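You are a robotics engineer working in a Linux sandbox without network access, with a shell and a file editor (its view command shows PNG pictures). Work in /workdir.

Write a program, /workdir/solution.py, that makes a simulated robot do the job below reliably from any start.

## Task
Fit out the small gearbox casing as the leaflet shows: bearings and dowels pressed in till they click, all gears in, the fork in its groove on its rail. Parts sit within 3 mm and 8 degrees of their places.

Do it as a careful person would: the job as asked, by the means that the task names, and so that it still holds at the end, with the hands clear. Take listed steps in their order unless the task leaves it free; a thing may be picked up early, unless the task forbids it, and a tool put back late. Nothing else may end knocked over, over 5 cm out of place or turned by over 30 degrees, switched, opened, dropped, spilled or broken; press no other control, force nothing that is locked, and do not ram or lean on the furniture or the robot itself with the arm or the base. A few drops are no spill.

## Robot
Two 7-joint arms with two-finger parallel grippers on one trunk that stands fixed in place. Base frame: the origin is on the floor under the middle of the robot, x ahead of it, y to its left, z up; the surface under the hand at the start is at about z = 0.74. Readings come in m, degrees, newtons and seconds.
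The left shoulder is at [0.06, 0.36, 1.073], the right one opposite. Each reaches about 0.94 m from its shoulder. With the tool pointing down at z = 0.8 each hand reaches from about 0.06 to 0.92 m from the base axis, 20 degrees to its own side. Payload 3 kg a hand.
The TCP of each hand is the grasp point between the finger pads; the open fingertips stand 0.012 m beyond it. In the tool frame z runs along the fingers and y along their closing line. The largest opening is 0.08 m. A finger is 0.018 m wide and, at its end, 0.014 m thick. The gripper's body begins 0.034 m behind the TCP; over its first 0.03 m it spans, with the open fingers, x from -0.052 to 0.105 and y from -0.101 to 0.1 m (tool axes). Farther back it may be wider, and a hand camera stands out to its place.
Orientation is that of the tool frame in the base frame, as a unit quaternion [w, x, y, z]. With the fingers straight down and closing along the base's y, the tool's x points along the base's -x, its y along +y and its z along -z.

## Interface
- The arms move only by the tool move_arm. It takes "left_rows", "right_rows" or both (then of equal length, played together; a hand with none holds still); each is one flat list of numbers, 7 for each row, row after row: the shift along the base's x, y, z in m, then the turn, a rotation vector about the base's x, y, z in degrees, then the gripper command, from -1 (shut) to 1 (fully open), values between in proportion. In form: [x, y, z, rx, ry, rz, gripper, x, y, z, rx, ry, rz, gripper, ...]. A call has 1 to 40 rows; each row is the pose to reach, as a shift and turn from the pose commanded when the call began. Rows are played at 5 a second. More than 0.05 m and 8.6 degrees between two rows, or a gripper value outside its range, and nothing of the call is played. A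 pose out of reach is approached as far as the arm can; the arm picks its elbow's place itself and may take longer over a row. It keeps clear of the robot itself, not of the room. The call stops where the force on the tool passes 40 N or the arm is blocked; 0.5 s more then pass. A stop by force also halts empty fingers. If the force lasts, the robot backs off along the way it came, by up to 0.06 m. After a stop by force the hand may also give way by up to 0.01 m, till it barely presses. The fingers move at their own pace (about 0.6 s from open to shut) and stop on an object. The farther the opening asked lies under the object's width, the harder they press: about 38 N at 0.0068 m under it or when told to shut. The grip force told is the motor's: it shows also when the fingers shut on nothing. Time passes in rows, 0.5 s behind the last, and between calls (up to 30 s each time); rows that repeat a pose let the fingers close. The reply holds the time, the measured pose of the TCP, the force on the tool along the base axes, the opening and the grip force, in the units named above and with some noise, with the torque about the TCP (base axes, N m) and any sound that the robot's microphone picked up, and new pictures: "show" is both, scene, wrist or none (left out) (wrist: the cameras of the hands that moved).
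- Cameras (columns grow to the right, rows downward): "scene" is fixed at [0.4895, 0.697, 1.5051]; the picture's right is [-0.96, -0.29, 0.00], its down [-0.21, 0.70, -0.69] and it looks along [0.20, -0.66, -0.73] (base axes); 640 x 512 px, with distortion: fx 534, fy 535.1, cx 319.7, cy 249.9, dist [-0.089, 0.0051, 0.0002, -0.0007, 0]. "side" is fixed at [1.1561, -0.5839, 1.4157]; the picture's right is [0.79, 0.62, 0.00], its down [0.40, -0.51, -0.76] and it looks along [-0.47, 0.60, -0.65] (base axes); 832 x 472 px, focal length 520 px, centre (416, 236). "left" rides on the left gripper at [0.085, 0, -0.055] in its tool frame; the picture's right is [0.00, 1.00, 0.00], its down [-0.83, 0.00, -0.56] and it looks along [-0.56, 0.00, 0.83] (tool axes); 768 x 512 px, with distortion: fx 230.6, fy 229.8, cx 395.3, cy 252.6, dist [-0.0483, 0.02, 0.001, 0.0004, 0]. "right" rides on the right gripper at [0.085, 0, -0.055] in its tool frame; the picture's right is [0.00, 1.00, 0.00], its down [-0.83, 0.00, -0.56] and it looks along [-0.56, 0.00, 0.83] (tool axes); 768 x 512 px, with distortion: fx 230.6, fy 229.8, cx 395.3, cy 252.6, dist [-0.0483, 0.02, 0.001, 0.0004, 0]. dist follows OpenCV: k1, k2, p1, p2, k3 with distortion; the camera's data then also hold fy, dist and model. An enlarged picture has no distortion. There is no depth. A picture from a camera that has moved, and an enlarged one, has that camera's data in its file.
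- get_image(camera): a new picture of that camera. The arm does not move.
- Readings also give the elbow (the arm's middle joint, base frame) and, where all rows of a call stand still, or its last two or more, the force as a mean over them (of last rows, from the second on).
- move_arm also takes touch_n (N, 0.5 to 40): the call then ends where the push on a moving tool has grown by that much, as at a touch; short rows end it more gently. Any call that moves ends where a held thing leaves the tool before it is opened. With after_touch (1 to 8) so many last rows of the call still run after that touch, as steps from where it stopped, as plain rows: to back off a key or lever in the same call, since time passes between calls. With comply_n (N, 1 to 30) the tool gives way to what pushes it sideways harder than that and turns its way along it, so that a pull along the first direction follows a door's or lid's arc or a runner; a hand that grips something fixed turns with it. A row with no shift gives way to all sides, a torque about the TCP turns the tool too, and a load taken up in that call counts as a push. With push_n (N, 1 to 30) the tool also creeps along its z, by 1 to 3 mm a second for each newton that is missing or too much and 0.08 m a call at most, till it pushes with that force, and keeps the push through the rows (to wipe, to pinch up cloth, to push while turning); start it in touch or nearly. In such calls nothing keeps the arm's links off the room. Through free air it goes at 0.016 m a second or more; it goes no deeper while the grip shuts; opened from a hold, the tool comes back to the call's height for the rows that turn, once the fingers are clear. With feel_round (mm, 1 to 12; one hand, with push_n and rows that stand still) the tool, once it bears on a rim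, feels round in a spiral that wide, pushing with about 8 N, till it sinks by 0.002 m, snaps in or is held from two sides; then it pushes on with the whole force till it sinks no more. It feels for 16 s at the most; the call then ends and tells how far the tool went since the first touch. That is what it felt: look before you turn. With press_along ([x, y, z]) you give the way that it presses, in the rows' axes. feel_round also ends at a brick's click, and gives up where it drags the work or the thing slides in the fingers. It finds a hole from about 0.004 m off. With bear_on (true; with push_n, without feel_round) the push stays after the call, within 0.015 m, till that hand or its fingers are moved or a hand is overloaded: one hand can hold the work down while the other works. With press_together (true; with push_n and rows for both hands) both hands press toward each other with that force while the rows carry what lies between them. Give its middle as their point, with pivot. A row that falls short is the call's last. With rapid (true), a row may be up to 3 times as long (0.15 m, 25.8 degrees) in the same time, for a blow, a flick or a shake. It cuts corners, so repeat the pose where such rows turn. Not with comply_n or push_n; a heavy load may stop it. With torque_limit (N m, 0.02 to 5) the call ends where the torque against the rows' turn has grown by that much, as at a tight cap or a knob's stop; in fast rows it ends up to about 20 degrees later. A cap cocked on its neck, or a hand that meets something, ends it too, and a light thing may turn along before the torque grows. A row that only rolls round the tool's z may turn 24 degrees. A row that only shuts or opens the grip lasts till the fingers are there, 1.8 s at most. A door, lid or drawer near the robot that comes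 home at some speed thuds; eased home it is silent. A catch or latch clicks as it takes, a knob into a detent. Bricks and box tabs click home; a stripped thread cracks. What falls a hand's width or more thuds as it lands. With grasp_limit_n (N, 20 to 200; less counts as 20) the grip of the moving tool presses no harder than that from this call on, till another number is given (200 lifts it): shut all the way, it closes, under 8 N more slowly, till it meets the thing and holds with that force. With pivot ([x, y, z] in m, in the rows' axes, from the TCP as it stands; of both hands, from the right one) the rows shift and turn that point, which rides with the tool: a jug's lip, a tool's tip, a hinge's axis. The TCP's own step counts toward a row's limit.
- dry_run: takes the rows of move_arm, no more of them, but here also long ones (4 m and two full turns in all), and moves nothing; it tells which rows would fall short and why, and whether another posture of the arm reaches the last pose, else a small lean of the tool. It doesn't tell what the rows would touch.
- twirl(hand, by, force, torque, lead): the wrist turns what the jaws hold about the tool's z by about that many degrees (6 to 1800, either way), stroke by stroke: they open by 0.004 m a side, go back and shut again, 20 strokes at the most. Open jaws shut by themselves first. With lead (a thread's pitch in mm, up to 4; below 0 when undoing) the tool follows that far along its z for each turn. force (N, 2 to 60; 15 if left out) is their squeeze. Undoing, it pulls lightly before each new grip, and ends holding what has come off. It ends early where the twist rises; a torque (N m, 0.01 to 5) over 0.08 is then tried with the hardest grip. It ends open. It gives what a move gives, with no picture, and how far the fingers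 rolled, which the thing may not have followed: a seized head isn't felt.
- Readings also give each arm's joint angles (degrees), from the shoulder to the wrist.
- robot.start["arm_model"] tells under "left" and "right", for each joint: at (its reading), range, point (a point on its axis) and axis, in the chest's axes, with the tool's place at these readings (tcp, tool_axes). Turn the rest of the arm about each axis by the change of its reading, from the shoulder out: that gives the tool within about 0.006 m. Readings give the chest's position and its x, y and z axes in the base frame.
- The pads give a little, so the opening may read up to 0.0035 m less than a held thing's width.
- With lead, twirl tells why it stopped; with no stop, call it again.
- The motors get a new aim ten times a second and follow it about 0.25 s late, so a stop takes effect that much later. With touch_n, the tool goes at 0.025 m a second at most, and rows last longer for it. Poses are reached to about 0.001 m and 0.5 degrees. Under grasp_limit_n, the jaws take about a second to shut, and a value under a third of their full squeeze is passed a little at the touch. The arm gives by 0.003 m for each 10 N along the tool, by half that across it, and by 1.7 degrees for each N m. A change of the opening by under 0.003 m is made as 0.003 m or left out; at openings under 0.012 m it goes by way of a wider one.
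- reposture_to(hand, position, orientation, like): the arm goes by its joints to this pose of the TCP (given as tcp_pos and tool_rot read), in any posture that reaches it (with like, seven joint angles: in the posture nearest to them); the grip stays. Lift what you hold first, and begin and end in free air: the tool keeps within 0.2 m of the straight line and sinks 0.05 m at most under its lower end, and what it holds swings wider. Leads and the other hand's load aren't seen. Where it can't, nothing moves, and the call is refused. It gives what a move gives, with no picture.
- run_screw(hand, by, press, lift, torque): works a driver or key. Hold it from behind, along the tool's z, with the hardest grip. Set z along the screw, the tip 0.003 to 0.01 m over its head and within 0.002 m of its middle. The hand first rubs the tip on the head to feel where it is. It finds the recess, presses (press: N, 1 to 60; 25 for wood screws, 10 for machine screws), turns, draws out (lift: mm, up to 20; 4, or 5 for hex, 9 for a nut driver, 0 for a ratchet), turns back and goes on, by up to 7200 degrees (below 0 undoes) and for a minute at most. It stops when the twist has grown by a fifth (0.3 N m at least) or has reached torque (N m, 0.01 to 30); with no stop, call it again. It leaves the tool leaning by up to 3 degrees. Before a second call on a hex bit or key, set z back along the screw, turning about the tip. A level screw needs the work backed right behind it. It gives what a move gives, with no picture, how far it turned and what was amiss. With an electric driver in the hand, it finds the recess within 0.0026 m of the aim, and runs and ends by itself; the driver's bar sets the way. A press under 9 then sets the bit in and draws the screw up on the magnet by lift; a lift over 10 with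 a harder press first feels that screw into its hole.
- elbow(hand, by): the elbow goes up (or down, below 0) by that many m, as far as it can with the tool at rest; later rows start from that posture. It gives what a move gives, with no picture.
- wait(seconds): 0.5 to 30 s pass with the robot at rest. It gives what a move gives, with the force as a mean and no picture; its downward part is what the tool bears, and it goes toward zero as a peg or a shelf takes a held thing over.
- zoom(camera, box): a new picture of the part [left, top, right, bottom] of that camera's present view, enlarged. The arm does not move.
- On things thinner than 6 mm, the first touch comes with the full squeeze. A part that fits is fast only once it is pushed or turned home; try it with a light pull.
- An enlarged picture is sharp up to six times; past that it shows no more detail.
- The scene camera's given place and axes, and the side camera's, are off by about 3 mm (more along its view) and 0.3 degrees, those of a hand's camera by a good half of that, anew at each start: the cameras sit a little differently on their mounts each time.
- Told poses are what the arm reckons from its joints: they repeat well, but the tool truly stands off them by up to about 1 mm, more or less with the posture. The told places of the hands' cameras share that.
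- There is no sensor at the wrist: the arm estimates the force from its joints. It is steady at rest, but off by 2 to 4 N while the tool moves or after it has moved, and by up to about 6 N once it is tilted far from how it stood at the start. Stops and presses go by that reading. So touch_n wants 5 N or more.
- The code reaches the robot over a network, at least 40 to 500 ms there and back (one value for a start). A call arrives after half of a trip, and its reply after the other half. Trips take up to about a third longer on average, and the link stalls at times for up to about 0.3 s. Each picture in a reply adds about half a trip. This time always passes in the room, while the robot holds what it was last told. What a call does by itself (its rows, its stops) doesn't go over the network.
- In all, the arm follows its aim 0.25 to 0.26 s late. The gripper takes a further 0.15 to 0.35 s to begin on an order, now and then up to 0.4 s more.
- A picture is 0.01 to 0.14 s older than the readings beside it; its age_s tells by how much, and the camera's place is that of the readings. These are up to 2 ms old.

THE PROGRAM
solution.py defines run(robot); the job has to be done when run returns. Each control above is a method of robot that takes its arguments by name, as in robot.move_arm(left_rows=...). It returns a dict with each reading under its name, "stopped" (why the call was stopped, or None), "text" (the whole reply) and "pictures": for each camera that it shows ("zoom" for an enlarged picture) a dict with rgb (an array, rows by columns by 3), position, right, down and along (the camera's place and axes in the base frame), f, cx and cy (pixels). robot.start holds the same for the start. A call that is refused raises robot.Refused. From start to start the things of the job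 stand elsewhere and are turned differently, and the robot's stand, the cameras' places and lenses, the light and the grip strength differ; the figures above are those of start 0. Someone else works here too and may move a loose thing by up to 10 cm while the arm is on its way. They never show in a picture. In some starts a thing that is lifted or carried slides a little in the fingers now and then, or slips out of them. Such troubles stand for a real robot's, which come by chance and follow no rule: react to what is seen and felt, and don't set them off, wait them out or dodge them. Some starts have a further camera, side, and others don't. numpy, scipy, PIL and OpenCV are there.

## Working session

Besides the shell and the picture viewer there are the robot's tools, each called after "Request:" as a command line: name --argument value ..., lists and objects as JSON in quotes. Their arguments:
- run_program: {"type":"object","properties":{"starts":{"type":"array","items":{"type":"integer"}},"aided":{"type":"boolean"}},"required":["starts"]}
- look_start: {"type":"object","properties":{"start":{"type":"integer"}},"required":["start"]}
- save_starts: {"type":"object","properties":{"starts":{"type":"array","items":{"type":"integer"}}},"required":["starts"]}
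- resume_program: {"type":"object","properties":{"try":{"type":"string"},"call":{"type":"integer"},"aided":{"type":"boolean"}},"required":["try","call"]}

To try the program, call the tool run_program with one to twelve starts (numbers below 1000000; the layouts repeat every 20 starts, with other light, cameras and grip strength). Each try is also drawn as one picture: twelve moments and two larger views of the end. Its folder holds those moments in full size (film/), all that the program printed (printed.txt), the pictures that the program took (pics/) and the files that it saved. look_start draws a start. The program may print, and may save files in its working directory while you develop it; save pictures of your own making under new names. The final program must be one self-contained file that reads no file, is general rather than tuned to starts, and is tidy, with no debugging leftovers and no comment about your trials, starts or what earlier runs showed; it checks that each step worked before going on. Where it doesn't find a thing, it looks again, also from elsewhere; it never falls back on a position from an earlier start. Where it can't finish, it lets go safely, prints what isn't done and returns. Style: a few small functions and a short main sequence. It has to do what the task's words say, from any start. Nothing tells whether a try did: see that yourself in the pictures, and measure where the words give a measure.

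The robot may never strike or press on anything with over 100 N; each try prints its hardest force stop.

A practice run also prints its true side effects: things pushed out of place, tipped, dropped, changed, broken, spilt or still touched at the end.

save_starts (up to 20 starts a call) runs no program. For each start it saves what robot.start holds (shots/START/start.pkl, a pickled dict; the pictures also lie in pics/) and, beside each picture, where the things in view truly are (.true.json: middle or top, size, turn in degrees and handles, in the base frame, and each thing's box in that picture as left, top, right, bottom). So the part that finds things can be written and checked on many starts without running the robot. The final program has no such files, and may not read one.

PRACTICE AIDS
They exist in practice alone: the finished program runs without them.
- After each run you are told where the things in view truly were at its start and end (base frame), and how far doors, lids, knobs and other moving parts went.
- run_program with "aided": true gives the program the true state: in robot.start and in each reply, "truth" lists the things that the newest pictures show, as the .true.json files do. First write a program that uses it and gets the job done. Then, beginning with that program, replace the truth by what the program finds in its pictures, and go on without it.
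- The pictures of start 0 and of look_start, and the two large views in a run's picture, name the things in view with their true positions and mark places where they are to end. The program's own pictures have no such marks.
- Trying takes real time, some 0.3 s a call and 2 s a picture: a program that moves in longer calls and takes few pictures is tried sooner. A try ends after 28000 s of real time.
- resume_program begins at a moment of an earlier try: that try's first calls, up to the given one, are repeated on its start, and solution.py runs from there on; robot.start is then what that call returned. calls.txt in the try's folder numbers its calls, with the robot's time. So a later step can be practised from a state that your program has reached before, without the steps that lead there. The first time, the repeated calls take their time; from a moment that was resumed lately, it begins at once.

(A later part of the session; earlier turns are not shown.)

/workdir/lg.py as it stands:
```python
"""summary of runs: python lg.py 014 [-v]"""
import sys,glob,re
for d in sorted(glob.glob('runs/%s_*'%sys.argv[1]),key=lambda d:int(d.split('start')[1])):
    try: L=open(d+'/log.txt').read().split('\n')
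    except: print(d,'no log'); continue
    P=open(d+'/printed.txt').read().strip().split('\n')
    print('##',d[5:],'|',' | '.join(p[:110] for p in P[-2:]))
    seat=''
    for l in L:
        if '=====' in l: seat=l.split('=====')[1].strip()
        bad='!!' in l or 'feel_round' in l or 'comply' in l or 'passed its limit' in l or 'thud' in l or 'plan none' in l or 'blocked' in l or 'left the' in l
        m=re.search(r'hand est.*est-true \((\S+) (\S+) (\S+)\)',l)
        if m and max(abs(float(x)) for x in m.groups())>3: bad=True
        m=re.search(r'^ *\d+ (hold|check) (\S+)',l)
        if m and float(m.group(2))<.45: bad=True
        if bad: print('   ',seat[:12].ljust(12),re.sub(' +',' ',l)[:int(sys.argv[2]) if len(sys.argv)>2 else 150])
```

Request:
run_program --starts '[144,148,154,160,163,166,170,175,181,187,200,202]' --aided true

```text
start 144: the program ran to its end; ended at 631 s after 324 calls; force stops 0; side effects: none; picture: runs/036_start144/film.png
truly, at the start (base frame, m): ring magnet middle [0.46, 0.073, 0.757], turned -150.0 degrees; final drive wheel middle [0.486, 0.339, 0.789], turned -133.0 degrees; two-gear layshaft middle [0.59, 0.195, 0.791], turned -90.0 degrees; reverse gear middle [0.625, -0.15, 0.758], turned -90.0 degrees; grooved drive shaft middle [0.585, 0.537, 0.757], turned 5.0 degrees; bronze selector fork middle [0.56, -0.353, 0.751], turned 16.0 degrees; selector rail middle [0.48, 0.185, 0.797], turned -90.0 degrees; red-sealed bearing middle [0.445, -0.005, 0.758], turned -101.0 degrees; small sealed bearing middle [0.441, -0.117, 0.757], turned 107.0 degrees; small sealed bearing middle [0.496, -0.134, 0.757], turned 14.0 degrees; locating dowel middle [0.498, -0.402, 0.745], turned -72.0 degrees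; locating dowel middle [0.582, -0.271, 0.757], turned 12.0 degrees; casing parts board middle [0.54, 0.02, 0.756], turned -90.0 degrees; small gearbox casing middle [0.573, 0.021, 0.785], turned -90.0 degrees; gearbox leaflet middle [0.832, -0.094, 0.873], turned -96.0 degrees
truly, at the end (base frame, m): ring magnet middle [0.533, 0.004, 0.773], turned -165.0 degrees; final drive wheel middle [0.575, 0.078, 0.797], turned -125.0 degrees; two-gear layshaft middle [0.575, 0.026, 0.799], turned -90.0 degrees; reverse gear middle [0.609, -0.021, 0.807], turned 16.0 degrees; grooved drive shaft middle [0.575, -0.021, 0.812], turned 133.0 degrees; bronze selector fork middle [0.575, -0.043, 0.826], turned -89.0 degrees; selector rail middle [0.575, -0.063, 0.817], turned -55.0 degrees; red-sealed bearing middle [0.575, 0.077, 0.774], turned 153.0 degrees; small sealed bearing middle [0.575, -0.021, 0.775], turned 61.0 degrees; small sealed bearing middle [0.575, 0.025, 0.775], turned 74.0 degrees; locating dowel middle [0.52, -0.079, 0.797], turned -167.0 degrees; locating dowel middle [0.637, 0.111, 0.797], turned 158.0 degrees
All parts are fitted.
fitted 12 clock 629.0 cpu 85 calls 319

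start 148: the program ran to its end; ended at 744 s after 385 calls; force stops 0; side effects: none; picture: runs/036_start148/film.png
truly, at the start (base frame, m): ring magnet middle [0.488, -0.177, 0.757], turned 125.0 degrees; final drive wheel middle [0.476, 0.266, 0.787], turned -91.0 degrees; two-gear layshaft middle [0.698, 0.179, 0.791], turned 179.0 degrees; reverse gear middle [0.675, -0.17, 0.758], turned -90.0 degrees; grooved drive shaft middle [0.65, 0.265, 0.804], turned -90.0 degrees; bronze selector fork middle [0.653, -0.348, 0.751], turned -3.0 degrees; selector rail middle [0.53, 0.165, 0.797], turned -90.0 degrees; red-sealed bearing middle [0.61, -0.17, 0.758], turned -90.0 degrees; small sealed bearing middle [0.495, 0.06, 0.757], turned -65.0 degrees; small sealed bearing middle [0.555, -0.19, 0.757], turned -90.0 degrees; locating dowel middle [0.558, -0.229, 0.757], turned -36.0 degrees; locating dowel middle [0.596, -0.285, 0.757], turned 151.0 degrees; casing parts board middle [0.59, 0.0, 0.756], turned -90.0 degrees; small gearbox casing middle [0.623, 0.001, 0.785], turned -90.0 degrees
truly, at the end (base frame, m): ring magnet middle [0.582, -0.017, 0.773], turned 125.0 degrees; final drive wheel middle [0.625, 0.057, 0.797], turned -92.0 degrees; two-gear layshaft middle [0.625, 0.005, 0.799], turned -180.0 degrees; reverse gear middle [0.659, -0.041, 0.807], turned -90.0 degrees; grooved drive shaft middle [0.625, -0.041, 0.812], turned -90.0 degrees; bronze selector fork middle [0.625, -0.063, 0.826], turned -90.0 degrees; selector rail middle [0.625, -0.083, 0.817], turned -45.0 degrees; red-sealed bearing middle [0.625, 0.057, 0.774], turned -60.0 degrees; small sealed bearing middle [0.625, -0.041, 0.775], turned -34.0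 degrees; small sealed bearing middle [0.625, 0.005, 0.775], turned -106.0 degrees; locating dowel middle [0.687, 0.091, 0.797], turned -141.0 degrees; locating dowel middle [0.569, -0.098, 0.797], turned -84.0 degrees
All parts are fitted.
fitted 12 clock 742.5 cpu 124 calls 378

start 154: the program ran to its end; ended at 571 s after 346 calls; force stops 0; side effects: none; picture: runs/036_start154/film.png
truly, at the start (base frame, m): ring magnet middle [0.502, -0.011, 0.757], turned 127.0 degrees; final drive wheel middle [0.558, 0.306, 0.775], turned 27.0 degrees; two-gear layshaft middle [0.64, 0.125, 0.791], turned -90.0 degrees; reverse gear middle [0.696, -0.21, 0.758], turned 115.0 degrees; grooved drive shaft middle [0.721, 0.462, 0.757], turned 120.0 degrees; bronze selector fork middle [0.548, -0.407, 0.751], turned 50.0 degrees; selector rail middle [0.53, 0.115, 0.797], turned -90.0 degrees; red-sealed bearing middle [0.61, -0.22, 0.758], turned -90.0 degrees; small sealed bearing middle [0.5, -0.24, 0.757], turned -90.0 degrees; small sealed bearing middle [0.554, -0.215, 0.757], turned 105.0 degrees; locating dowel middle [0.702, -0.431, 0.745], turned -74.0 degrees; locating dowel middle [0.625, -0.341, 0.757], turned 145.0 degrees; small gearbox casing middle [0.623, -0.049, 0.785], turned -90.0 degrees; casing parts board middle [0.59, -0.05, 0.756], turned -90.0 degrees
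truly, at the end (base frame, m): ring magnet middle [0.582, -0.067, 0.773], turned 127.0 degrees; final drive wheel middle [0.625, 0.008, 0.797], turned 27.0 degrees; two-gear layshaft middle [0.625, -0.045, 0.799], turned -90.0 degrees; reverse gear middle [0.659, -0.091, 0.807], turned -139.0 degrees; grooved drive shaft middle [0.625, -0.09, 0.812], turned 135.0 degrees; bronze selector fork middle [0.625, -0.112, 0.826], turned -89.0 degrees; selector rail middle [0.625, -0.132, 0.817], turned -135.0 degrees; red-sealed bearing middle [0.625, 0.007, 0.774], turned -45.0 degrees; small sealed bearing middle [0.625, -0.045, 0.775], turned -30.0 degrees; small sealed bearing middle [0.625, -0.091, 0.775], turned 150.0 degrees; locating dowel middle [0.57, -0.149, 0.797], turned -161.0 degrees; locating dowel middle [0.687, 0.041, 0.797], turned 11.0 degrees
All parts are fitted.
fitted 12 clock 570.1 cpu 84 calls 340

start 160: the program ran to its end; ended at 595 s after 355 calls; force stops 0; side effects: none; picture: runs/036_start160/film.png
truly, at the start (base frame, m): ring magnet middle [0.613, -0.002, 0.757], turned -132.0 degrees; final drive wheel middle [0.685, 0.373, 0.772], turned 78.0 degrees; two-gear layshaft middle [0.74, 0.175, 0.791], turned -90.0 degrees; reverse gear middle [0.775, -0.17, 0.758], turned -90.0 degrees; grooved drive shaft middle [0.75, 0.265, 0.804], turned -90.0 degrees; bronze selector fork middle [0.717, -0.356, 0.751], turned 147.0 degrees; selector rail middle [0.63, 0.165, 0.797], turned -90.0 degrees; red-sealed bearing middle [0.599, -0.138, 0.758], turned -170.0 degrees; small sealed bearing middle [0.597, -0.081, 0.757], turned 162.0 degrees; small sealed bearing middle [0.655, -0.19, 0.757], turned -90.0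 degrees; locating dowel middle [0.777, -0.376, 0.745], turned -57.0 degrees; locating dowel middle [0.63, -0.348, 0.745], turned -17.0 degrees; casing parts board middle [0.69, 0.0, 0.756], turned -90.0 degrees; small gearbox casing middle [0.723, 0.001, 0.785], turned -90.0 degrees
truly, at the end (base frame, m): ring magnet middle [0.683, -0.017, 0.773], turned -136.0 degrees; final drive wheel middle [0.726, 0.057, 0.797], turned 63.0 degrees; two-gear layshaft middle [0.725, 0.005, 0.799], turned -90.0 degrees; reverse gear middle [0.759, -0.041, 0.807], turned 15.0 degrees; grooved drive shaft middle [0.725, -0.041, 0.812], turned -90.0 degrees; bronze selector fork middle [0.726, -0.063, 0.826], turned -91.0 degrees; selector rail middle [0.726, -0.083, 0.817], turned -134.0 degrees; red-sealed bearing middle [0.725, 0.057, 0.774], turned 160.0 degrees; small sealed bearing middle [0.725, 0.005, 0.775], turned -152.0 degrees; small sealed bearing middle [0.725, -0.041, 0.775], turned -43.0 degrees; locating dowel middle [0.787, 0.091, 0.797], turned -161.0 degrees; locating dowel middle [0.669, -0.099, 0.797], turned -161.0 degrees
third bearing: the small bearing is no longer where it was seen
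All parts are fitted.
fitted 12 clock 594.5 cpu 90 calls 350

start 163: the program ran to its end; ended at 641 s after 363 calls; force stops 0; side effects: none; picture: runs/036_start163/film.png
truly, at the start (base frame, m): ring magnet middle [0.566, 0.124, 0.757], turned -66.0 degrees; final drive wheel middle [0.585, 0.305, 0.789], turned -90.0 degrees; two-gear layshaft middle [0.69, 0.225, 0.791], turned -90.0 degrees; reverse gear middle [0.722, -0.138, 0.758], turned 2.0 degrees; grooved drive shaft middle [0.645, 0.404, 0.79], turned 117.0 degrees; bronze selector fork middle [0.741, -0.243, 0.762], turned 170.0 degrees; selector rail middle [0.58, 0.215, 0.797], turned -90.0 degrees; red-sealed bearing middle [0.552, 0.023, 0.758], turned 176.0 degrees; small sealed bearing middle [0.549, -0.08, 0.757], turned -138.0 degrees; small sealed bearing middle [0.657, -0.119, 0.757], turned -52.0 degrees; locating dowel middle [0.627, -0.354, 0.745], turned 128.0 degrees; locating dowel middle [0.568, -0.298, 0.745], turned -69.0 degrees; casing parts board middle [0.64, 0.05, 0.756], turned -90.0 degrees; small gearbox casing middle [0.673, 0.051, 0.785], turned -90.0 degrees
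truly, at the end (base frame, m): ring magnet middle [0.632, 0.033, 0.773], turned -80.0 degrees; final drive wheel middle [0.675, 0.107, 0.797], turned -89.0 degrees; two-gear layshaft middle [0.674, 0.055, 0.799], turned -90.0 degrees; reverse gear middle [0.709, 0.009, 0.807], turned 107.0 degrees; grooved drive shaft middle [0.675, 0.009, 0.812], turned 117.0 degrees; bronze selector fork middle [0.675, -0.013, 0.826], turned -89.0 degrees; selector rail middle [0.675, -0.033, 0.817], turned -135.0 degrees; red-sealed bearing middle [0.674, 0.107, 0.774], turned 71.0 degrees; small sealed bearing middle [0.675, 0.055, 0.775], turned 163.0 degrees; small sealed bearing middle [0.675, 0.009, 0.775], turned -36.0 degrees; locating dowel middle [0.736, 0.142, 0.797], turned 35.0 degrees; locating dowel middle [0.62, -0.049, 0.797], turned -158.0 degrees
All parts are fitted.
fitted 12 clock 640.0 cpu 107 calls 357

start 166: the program ran to its end; ended at 688 s after 378 calls; force stops 0; side effects: none; picture: runs/036_start166/film.png
truly, at the start (base frame, m): ring magnet middle [0.495, -0.071, 0.757], turned -115.0 degrees; final drive wheel middle [0.501, 0.414, 0.772], turned 34.0 degrees; two-gear layshaft middle [0.481, 0.042, 0.789], turned -170.0 degrees; reverse gear middle [0.668, -0.107, 0.758], turned -147.0 degrees; grooved drive shaft middle [0.628, 0.404, 0.79], turned 91.0 degrees; bronze selector fork middle [0.582, -0.287, 0.751], turned 11.0 degrees; selector rail middle [0.53, 0.215, 0.797], turned -90.0 degrees; red-sealed bearing middle [0.61, -0.12, 0.758], turned -90.0 degrees; small sealed bearing middle [0.5, -0.14, 0.757], turned -90.0 degrees; small sealed bearing middle [0.555, -0.14, 0.757], turned -90.0 degrees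; locating dowel middle [0.697, -0.337, 0.745], turned -13.0 degrees; locating dowel middle [0.649, -0.219, 0.757], turned -68.0 degrees; casing parts board middle [0.59, 0.05, 0.756], turned -90.0 degrees; small gearbox casing middle [0.623, 0.051, 0.785], turned -90.0 degrees
truly, at the end (base frame, m): ring magnet middle [0.582, 0.034, 0.773], turned -85.0 degrees; final drive wheel middle [0.625, 0.108, 0.797], turned 34.0 degrees; two-gear layshaft middle [0.625, 0.055, 0.799], turned -171.0 degrees; reverse gear middle [0.66, 0.009, 0.807], turned -27.0 degrees; grooved drive shaft middle [0.626, 0.009, 0.812], turned 93.0 degrees; bronze selector fork middle [0.625, -0.013, 0.826], turned -89.0 degrees; selector rail middle [0.626, -0.033, 0.817], turned -135.0 degrees; red-sealed bearing middle [0.625, 0.107, 0.774], turned 135.0 degrees; small sealed bearing middle [0.625, 0.055, 0.775], turned -149.0 degrees; small sealed bearing middle [0.625, 0.009, 0.775], turned -48.0 degrees; locating dowel middle [0.687, 0.141, 0.797], turned 52.0 degrees; locating dowel middle [0.57, -0.049, 0.797], turned 102.0 degrees
third bearing: the small bearing is no longer where it was seen
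All parts are fitted.
fitted 12 clock 686.7 cpu 105 calls 371

start 170: the program ran to its end; ended at 713 s after 433 calls; force stops 1, the hardest at 40 N; side effects: none; picture: runs/036_start170/film.png
truly, at the start (base frame, m): ring magnet middle [0.446, -0.134, 0.757], turned 95.0 degrees; final drive wheel middle [0.502, 0.249, 0.772], turned -45.0 degrees; two-gear layshaft middle [0.59, 0.075, 0.791], turned -90.0 degrees; reverse gear middle [0.451, -0.202, 0.758], turned -36.0 degrees; grooved drive shaft middle [0.6, 0.165, 0.804], turned -90.0 degrees; bronze selector fork middle [0.601, -0.459, 0.751], turned 78.0 degrees; selector rail middle [0.48, 0.065, 0.797], turned -90.0 degrees; red-sealed bearing middle [0.573, -0.291, 0.758], turned -163.0 degrees; small sealed bearing middle [0.45, -0.29, 0.757], turned -90.0 degrees; small sealed bearing middle [0.501, -0.264, 0.757], turned 101.0 degrees; locating dowel middle [0.455, -0.463, 0.745], turned -177.0 degrees; locating dowel middle [0.544, -0.396, 0.757], turned -10.0 degrees; casing parts board middle [0.54, -0.1, 0.756], turned -90.0 degrees; small gearbox casing middle [0.573, -0.099, 0.785], turned -90.0 degrees
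truly, at the end (base frame, m): ring magnet middle [0.532, -0.116, 0.773], turned 95.0 degrees; final drive wheel middle [0.575, -0.042, 0.797], turned -56.0 degrees; two-gear layshaft middle [0.576, -0.095, 0.799], turned -90.0 degrees; reverse gear middle [0.609, -0.14, 0.807], turned 69.0 degrees; grooved drive shaft middle [0.575, -0.14, 0.812], turned -88.0 degrees; bronze selector fork middle [0.575, -0.162, 0.826], turned -90.0 degrees; selector rail middle [0.576, -0.182, 0.817], turned -45.0 degrees; red-sealed bearing middle [0.575, -0.042, 0.774], turned -129.0 degrees; small sealed bearing middle [0.575, -0.094, 0.775], turned -29.0 degrees; small sealed bearing middle [0.575, -0.14, 0.775], turned 146.0 degrees; locating dowel middle [0.637, -0.008, 0.797], turned 21.0 degrees; locating dowel middle [0.52, -0.199, 0.797], turned -160.0 degrees
red bearing: the red bearing is no longer where it was seen
red bearing: the hand was stopped on its way
red bearing: the hand was stopped on its way
selector fork: the hand was stopped on its way
far dowel: the far dowel did not click
All parts are fitted.
fitted 12 clock 712.8 cpu 100 calls 428

start 175: the program ran to its end; ended at 682 s after 381 calls; force stops 0; side effects: none; picture: runs/036_start175/film.png
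truly, at the start (base frame, m): ring magnet middle [0.531, -0.087, 0.757], turned -136.0 degrees; final drive wheel middle [0.529, 0.311, 0.772], turned -16.0 degrees; two-gear layshaft middle [0.69, 0.125, 0.791], turned -90.0 degrees; reverse gear middle [0.725, -0.22, 0.758], turned -90.0 degrees; grooved drive shaft middle [0.732, 0.491, 0.757], turned -34.0 degrees; bronze selector fork middle [0.711, -0.38, 0.758], turned 144.0 degrees; selector rail middle [0.58, 0.115, 0.797], turned -90.0 degrees; red-sealed bearing middle [0.66, -0.22, 0.758], turned -90.0 degrees; small sealed bearing middle [0.536, -0.172, 0.757], turned -54.0 degrees; small sealed bearing middle [0.533, 0.007, 0.757], turned 67.0 degrees; locating dowel middle [0.558, -0.281, 0.757], turned -130.0 degrees; locating dowel middle [0.591, -0.369, 0.757], turned 50.0 degrees; casing parts board middle [0.64, -0.05, 0.756], turned -90.0 degrees; small gearbox casing middle [0.673, -0.049, 0.785], turned -90.0 degrees
truly, at the end (base frame, m): ring magnet middle [0.632, -0.067, 0.773], turned -136.0 degrees; final drive wheel middle [0.675, 0.008, 0.797], turned -26.0 degrees; two-gear layshaft middle [0.675, -0.045, 0.799], turned -89.0 degrees; reverse gear middle [0.71, -0.091, 0.807], turned -168.0 degrees; grooved drive shaft middle [0.676, -0.091, 0.812], turned -104.0 degrees; bronze selector fork middle [0.676, -0.112, 0.826], turned -90.0 degrees; selector rail middle [0.675, -0.132, 0.817], turned -44.0 degrees; red-sealed bearing middle [0.675, 0.007, 0.774], turned -45.0 degrees; small sealed bearing middle [0.675, -0.091, 0.775], turned -8.0 degrees; small sealed bearing middle [0.675, -0.045, 0.775], turned 8.0 degrees; locating dowel middle [0.619, -0.149, 0.797], turned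 -11.0 degrees; locating dowel middle [0.737, 0.041, 0.797], turned -174.0 degrees
All parts are fitted.
fitted 12 clock 681.6 cpu 109 calls 375

start 181: the program ran to its end; ended at 697 s after 364 calls; force stops 0; side effects: none; picture: runs/036_start181/film.png
truly, at the start (base frame, m): ring magnet middle [0.442, -0.107, 0.757], turned 155.0 degrees; final drive wheel middle [0.518, 0.425, 0.772], turned 104.0 degrees; two-gear layshaft middle [0.433, 0.143, 0.789], turned -58.0 degrees; reverse gear middle [0.645, -0.129, 0.758], turned 71.0 degrees; grooved drive shaft middle [0.613, 0.389, 0.79], turned -135.0 degrees; bronze selector fork middle [0.576, -0.194, 0.763], turned -115.0 degrees; selector rail middle [0.48, 0.215, 0.797], turned -90.0 degrees; red-sealed bearing middle [0.56, -0.12, 0.758], turned -90.0 degrees; small sealed bearing middle [0.457, 0.053, 0.757], turned 140.0 degrees; small sealed bearing middle [0.455, -0.156, 0.757], turned 74.0 degrees; locating dowel middle [0.524, -0.188, 0.757], turned 60.0 degrees; locating dowel middle [0.601, -0.29, 0.745], turned 61.0 degrees; casing parts board middle [0.54, 0.05, 0.756], turned -90.0 degrees; small gearbox casing middle [0.573, 0.051, 0.785], turned -90.0 degrees
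truly, at the end (base frame, m): ring magnet middle [0.533, 0.033, 0.773], turned -122.0 degrees; final drive wheel middle [0.575, 0.107, 0.797], turned 102.0 degrees; two-gear layshaft middle [0.575, 0.055, 0.799], turned -58.0 degrees; reverse gear middle [0.61, 0.009, 0.807], turned 177.0 degrees; grooved drive shaft middle [0.575, 0.009, 0.812], turned -135.0 degrees; bronze selector fork middle [0.576, -0.013, 0.826], turned -91.0 degrees; selector rail middle [0.575, -0.033, 0.817], turned -44.0 degrees; red-sealed bearing middle [0.575, 0.107, 0.774], turned 30.0 degrees; small sealed bearing middle [0.575, 0.009, 0.775], turned 125.0 degrees; small sealed bearing middle [0.575, 0.055, 0.775], turned 60.0 degrees; locating dowel middle [0.519, -0.049, 0.797], turned -93.0 degrees; locating dowel middle [0.638, 0.141, 0.798], turned 137.0 degrees
ring magnet: the ring magnet is no longer where it was seen
All parts are fitted.
fitted 12 clock 695.5 cpu 81 calls 358

start 187: the program ran to its end; ended at 657 s after 356 calls; force stops 2, the hardest at 40 N; side effects: none; picture: runs/036_start187/film.png
truly, at the start (base frame, m): ring magnet middle [0.56, -0.198, 0.757], turned 141.0 degrees; final drive wheel middle [0.585, 0.155, 0.789], turned -90.0 degrees; two-gear layshaft middle [0.69, 0.075, 0.791], turned -90.0 degrees; reverse gear middle [0.733, -0.287, 0.758], turned 78.0 degrees; grooved drive shaft middle [0.64, 0.233, 0.79], turned 141.0 degrees; bronze selector fork middle [0.682, -0.379, 0.763], turned 35.0 degrees; selector rail middle [0.58, 0.065, 0.797], turned -90.0 degrees; red-sealed bearing middle [0.549, -0.099, 0.758], turned 76.0 degrees; small sealed bearing middle [0.55, -0.29, 0.757], turned -90.0 degrees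; small sealed bearing middle [0.661, -0.277, 0.757], turned -35.0 degrees; locating dowel middle [0.63, -0.346, 0.757], turned -177.0 degrees; locating dowel middle [0.638, -0.447, 0.745], turned -118.0 degrees; casing parts board middle [0.64, -0.1, 0.756], turned -90.0 degrees; small gearbox casing middle [0.673, -0.099, 0.785], turned -90.0 degrees
truly, at the end (base frame, m): ring magnet middle [0.632, -0.116, 0.773], turned 141.0 degrees; final drive wheel middle [0.675, -0.043, 0.797], turned -90.0 degrees; two-gear layshaft middle [0.675, -0.095, 0.799], turned -90.0 degrees; reverse gear middle [0.709, -0.14, 0.807], turned -178.0 degrees; grooved drive shaft middle [0.676, -0.14, 0.812], turned 140.0 degrees; bronze selector fork middle [0.676, -0.163, 0.826], turned -91.0 degrees; selector rail middle [0.676, -0.183, 0.817], turned -135.0 degrees; red-sealed bearing middle [0.675, -0.043, 0.774], turned 151.0 degrees; small sealed bearing middle [0.675, -0.095, 0.775], turned -29.0 degrees; small sealed bearing middle [0.675, -0.141, 0.775], turned -20.0 degrees; locating dowel middle [0.619, -0.198, 0.797], turned 43.0 degrees; locating dowel middle [0.738, -0.009, 0.797], turned 7.0 degrees
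All parts are fitted.
fitted 12 clock 655.3 cpu 106 calls 351

start 200: the program ran to its end; ended at 628 s after 368 calls; force stops 0; side effects: none; picture: runs/036_start200/film.png
truly, at the start (base frame, m): ring magnet middle [0.613, -0.002, 0.757], turned -132.0 degrees; final drive wheel middle [0.685, 0.373, 0.772], turned 78.0 degrees; two-gear layshaft middle [0.74, 0.175, 0.791], turned -90.0 degrees; reverse gear middle [0.775, -0.17, 0.758], turned -90.0 degrees; grooved drive shaft middle [0.75, 0.265, 0.804], turned -90.0 degrees; bronze selector fork middle [0.717, -0.356, 0.751], turned 147.0 degrees; selector rail middle [0.63, 0.165, 0.797], turned -90.0 degrees; red-sealed bearing middle [0.599, -0.138, 0.758], turned -170.0 degrees; small sealed bearing middle [0.597, -0.081, 0.757], turned 162.0 degrees; small sealed bearing middle [0.655, -0.19, 0.757], turned -90.0 degrees; locating dowel middle [0.777, -0.377, 0.745], turned -57.0 degrees; locating dowel middle [0.63, -0.348, 0.745], turned -17.0 degrees; casing parts board middle [0.69, 0.0, 0.756], turned -90.0 degrees; small gearbox casing middle [0.723, 0.001, 0.785], turned -90.0 degrees
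truly, at the end (base frame, m): ring magnet middle [0.682, -0.017, 0.773], turned -136.0 degrees; final drive wheel middle [0.725, 0.057, 0.797], turned 60.0 degrees; two-gear layshaft middle [0.725, 0.005, 0.799], turned -90.0 degrees; reverse gear middle [0.759, -0.041, 0.807], turned 15.0 degrees; grooved drive shaft middle [0.725, -0.041, 0.812], turned -91.0 degrees; bronze selector fork middle [0.725, -0.063, 0.826], turned -90.0 degrees; selector rail middle [0.726, -0.083, 0.817], turned -135.0 degrees; red-sealed bearing middle [0.725, 0.057, 0.774], turned 160.0 degrees; small sealed bearing middle [0.725, 0.005, 0.775], turned 101.0 degrees; small sealed bearing middle [0.725, -0.041, 0.775], turned -44.0 degrees; locating dowel middle [0.669, -0.099, 0.797], turned -151.0 degrees; locating dowel middle [0.787, 0.091, 0.797], turned -160.0 degrees
selector fork: the hand was stopped on its way
All parts are fitted.
fitted 12 clock 627.0 cpu 80 calls 363

start 202: the program ran to its end; ended at 614 s after 377 calls; force stops 0; side effects: none; picture: runs/036_start202/film.png
truly, at the start (base frame, m): ring magnet middle [0.6, -0.232, 0.757], turned 139.0 degrees; final drive wheel middle [0.565, 0.303, 0.775], turned -90.0 degrees; two-gear layshaft middle [0.699, 0.131, 0.789], turned 120.0 degrees; reverse gear middle [0.651, -0.228, 0.758], turned -153.0 degrees; grooved drive shaft middle [0.663, 0.284, 0.79], turned 118.0 degrees; bronze selector fork middle [0.626, -0.387, 0.754], turned -92.0 degrees; selector rail middle [0.53, 0.115, 0.797], turned -90.0 degrees; red-sealed bearing middle [0.501, -0.05, 0.758], turned -1.0 degrees; small sealed bearing middle [0.489, -0.26, 0.757], turned -176.0 degrees; small sealed bearing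 middle [0.481, 0.063, 0.757], turned -51.0 degrees; locating dowel middle [0.537, -0.42, 0.745], turned -107.0 degrees; locating dowel middle [0.673, -0.337, 0.757], turned 20.0 degrees; casing parts board middle [0.59, -0.05, 0.756], turned -90.0 degrees; small gearbox casing middle [0.623, -0.049, 0.785], turned -90.0 degrees
truly, at the end (base frame, m): ring magnet middle [0.583, -0.067, 0.773], turned 124.0 degrees; final drive wheel middle [0.626, 0.008, 0.797], turned -89.0 degrees; two-gear layshaft middle [0.625, -0.045, 0.799], turned 120.0 degrees; reverse gear middle [0.659, -0.091, 0.807], turned -32.0 degrees; grooved drive shaft middle [0.625, -0.09, 0.812], turned 103.0 degrees; bronze selector fork middle [0.625, -0.112, 0.826], turned -90.0 degrees; selector rail middle [0.625, -0.132, 0.817], turned -45.0 degrees; red-sealed bearing middle [0.625, 0.007, 0.774], turned -106.0 degrees; small sealed bearing middle [0.625, -0.091, 0.775], turned -177.0 degrees; small sealed bearing middle [0.625, -0.045, 0.775], turned -18.0 degrees; locating dowel middle [0.687, 0.041, 0.797], turned -158.0 degrees; locating dowel middle [0.57, -0.149, 0.797], turned 24.0 degrees
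final drive wheel: the hand was stopped on its way
drive shaft: the hand was stopped on its way
All parts are fitted.
fitted 12 clock 613.2 cpu 111 calls 371
```

```bash
cd /workdir; cp -r src src_v11; cp solution.py sol_v11.py; python lg.py 036 150 | head -80; grep "press" runs/036_start181/log.txt | grep -v mv
```

```text
## 036_start144 | All parts are fitted. | fitted 12 clock 629.0 cpu 85 calls 319
## 036_start148 | All parts are fitted. | fitted 12 clock 742.5 cpu 124 calls 378
    far dowel     523 plan none
    near dowel    662 plan none
## 036_start154 | All parts are fitted. | fitted 12 clock 570.1 cpu 84 calls 340
## 036_start160 | All parts are fitted. | fitted 12 clock 594.5 cpu 90 calls 350
    third bearin  151 !! the small bearing is no longer where it was seen
## 036_start163 | All parts are fitted. | fitted 12 clock 640.0 cpu 107 calls 357
    red bearing   119 mv l 4 at (675.1 106.8 814.3) err (-0.23 0.03 -17.0) 0.00 F (-0.60 1.30 1.80) w 46.20 g 0.00 q [-2,44,27,99,-27,44,-67] stopped in row 2 (left ha
    far dowel     569 mv l 5 push_n,feel_round,press_along at (735.9 142.1 813.4) err (-1.90 1.10 -5.1) 0.00 F (-1.80 1.50 0.60) w 8.80 g 32.10 q [-19,61,49,84,-52,58,
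## 036_start166 | All parts are fitted. | fitted 12 clock 686.7 cpu 105 calls 371
    third bearin  184 !! the small bearing is no longer where it was seen
## 036_start170 | All parts are fitted. | fitted 12 clock 712.8 cpu 100 calls 428
    red bearing   68 !! the red bearing is no longer where it was seen
    red bearing   86 mv r 18 at (622.1 -346.3 831.0) err (150.3 -296.7 0.56) 95.29 F (-0.70 0.80 -1.50) w 18.50 g 0.00 q [19,26,-17,124,14,31,66] stopped in row 4 (rig
    red bearing   86 !! again: the hand was stopped on its way
    red bearing   86 !! the hand was stopped on its way
    red bearing   109 mv r 18 at (529.5 -218.2 831.1) err (50.2 -210.6 0.66) 46.57 F (0.00 0.80 -0.70) w 0.00 g 23.20 q [19,16,-2,139,0,24,18] stopped in row 10 (right
    red bearing   109 !! again: the hand was stopped on its way
    red bearing   109 !! the hand was stopped on its way
    selector for  421 mv r 18 at (604.7 -442.5 865.6) err (15.5 -120.3 -11.9) 87.22 F (-1.20 0.20 -0.90) w 0.00 g 25.10 q [-45,22,35,130,-29,30,-79] stopped in row 6 (
    selector for  421 !! again: the hand was stopped on its way
    selector for  421 !! the hand was stopped on its way
    far dowel     579 check 0.29 (-0.17 -0.58 0.86) 0.79
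    far dowel     628 !! the far dowel did not click
    far dowel     640 mv r 10 push_n,press_along at (638.8 -9.2 820.7) err (-0.10 -0.30 -3.40) 0.00 F (0.30 1.20 -0.30) w 9.90 g 0.20 q [10,44,24,96,-24,44,0] heard: s
## 036_start175 | All parts are fitted. | fitted 12 clock 681.6 cpu 109 calls 375
    drive shaft   409 mv l 5 push_n,feel_round,press_along at (677.8 -90.8 853.4) err (0.70 -1.80 -17.9) 0.00 F (-5.4 6.0 5.2) w 13.80 g 36.00 q [24,64,0,58,59,78,60] 
    far dowel     503 plan none
## 036_start181 | All parts are fitted. | fitted 12 clock 695.5 cpu 81 calls 358
    ring magnet   211 !! the ring magnet is no longer where it was seen
    far dowel     519 plan none
    near dowel    608 plan none
## 036_start187 | All parts are fitted. | fitted 12 clock 655.3 cpu 106 calls 351
    red bearing   119 mv r 10 push_n,press_along at (676.4 -42.7 792.1) err (0.90 -0.40 -0.90) 0.00 F (1.00 -1.20 2.20) w 6.70 g 0.30 q [11,49,19,90,-21,44,-36] heard:
    near dowel    646 mv r 10 push_n,press_along at (620.5 -198.4 822.3) err (0.00 0.10 -1.80) 0.00 F (-0.80 -1.10 3.90) w 0.00 g 0.30 q [-4,30,20,120,-17,33,28] stopp
## 036_start200 | All parts are fitted. | fitted 12 clock 627.0 cpu 80 calls 363
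    selector for  406 mv r 18 at (714.0 -236.5 878.2) err (-10.0 -104.6 -8.9) 104.18 F (0.20 -1.00 0.00) w 0.00 g 24.70 q [-10,35,21,102,-2,44,-41] heard: thud | stopp
    selector for  406 !! again: the hand was stopped on its way
    selector for  406 !! the hand was stopped on its way
## 036_start202 | All parts are fitted. | fitted 12 clock 613.2 cpu 111 calls 371
    final drive   222 mv l 16 at (564.4 303.2 879.6) err (-59.8 295.3 -10.9) 0.00 F (1.20 -2.30 0.30) w 0.00 g 29.30 q [-23,13,28,136,-12,32,15] stopped in row 4 (left
    final drive   222 !! again: the hand was stopped on its way
    final drive   222 !! the hand was stopped on its way
    drive shaft   342 mv l 18 at (662.8 283.2 906.4) err (124.5 357.2 -2.69) 0.00 F (1.10 -0.60 -0.30) w 0.00 g 25.20 q [-13,24,21,114,-12,44,15] stopped in row 4 (lef
    drive shaft   342 !! again: the hand was stopped on its way
    drive shaft   342 !! the hand was stopped on its way
    near dowel    546 plan none
  112 press 1.14 True
  160 press 0.99 True
  202 press 0.49 True
  598 press 1.75 True
  684 press 0.29 True
```

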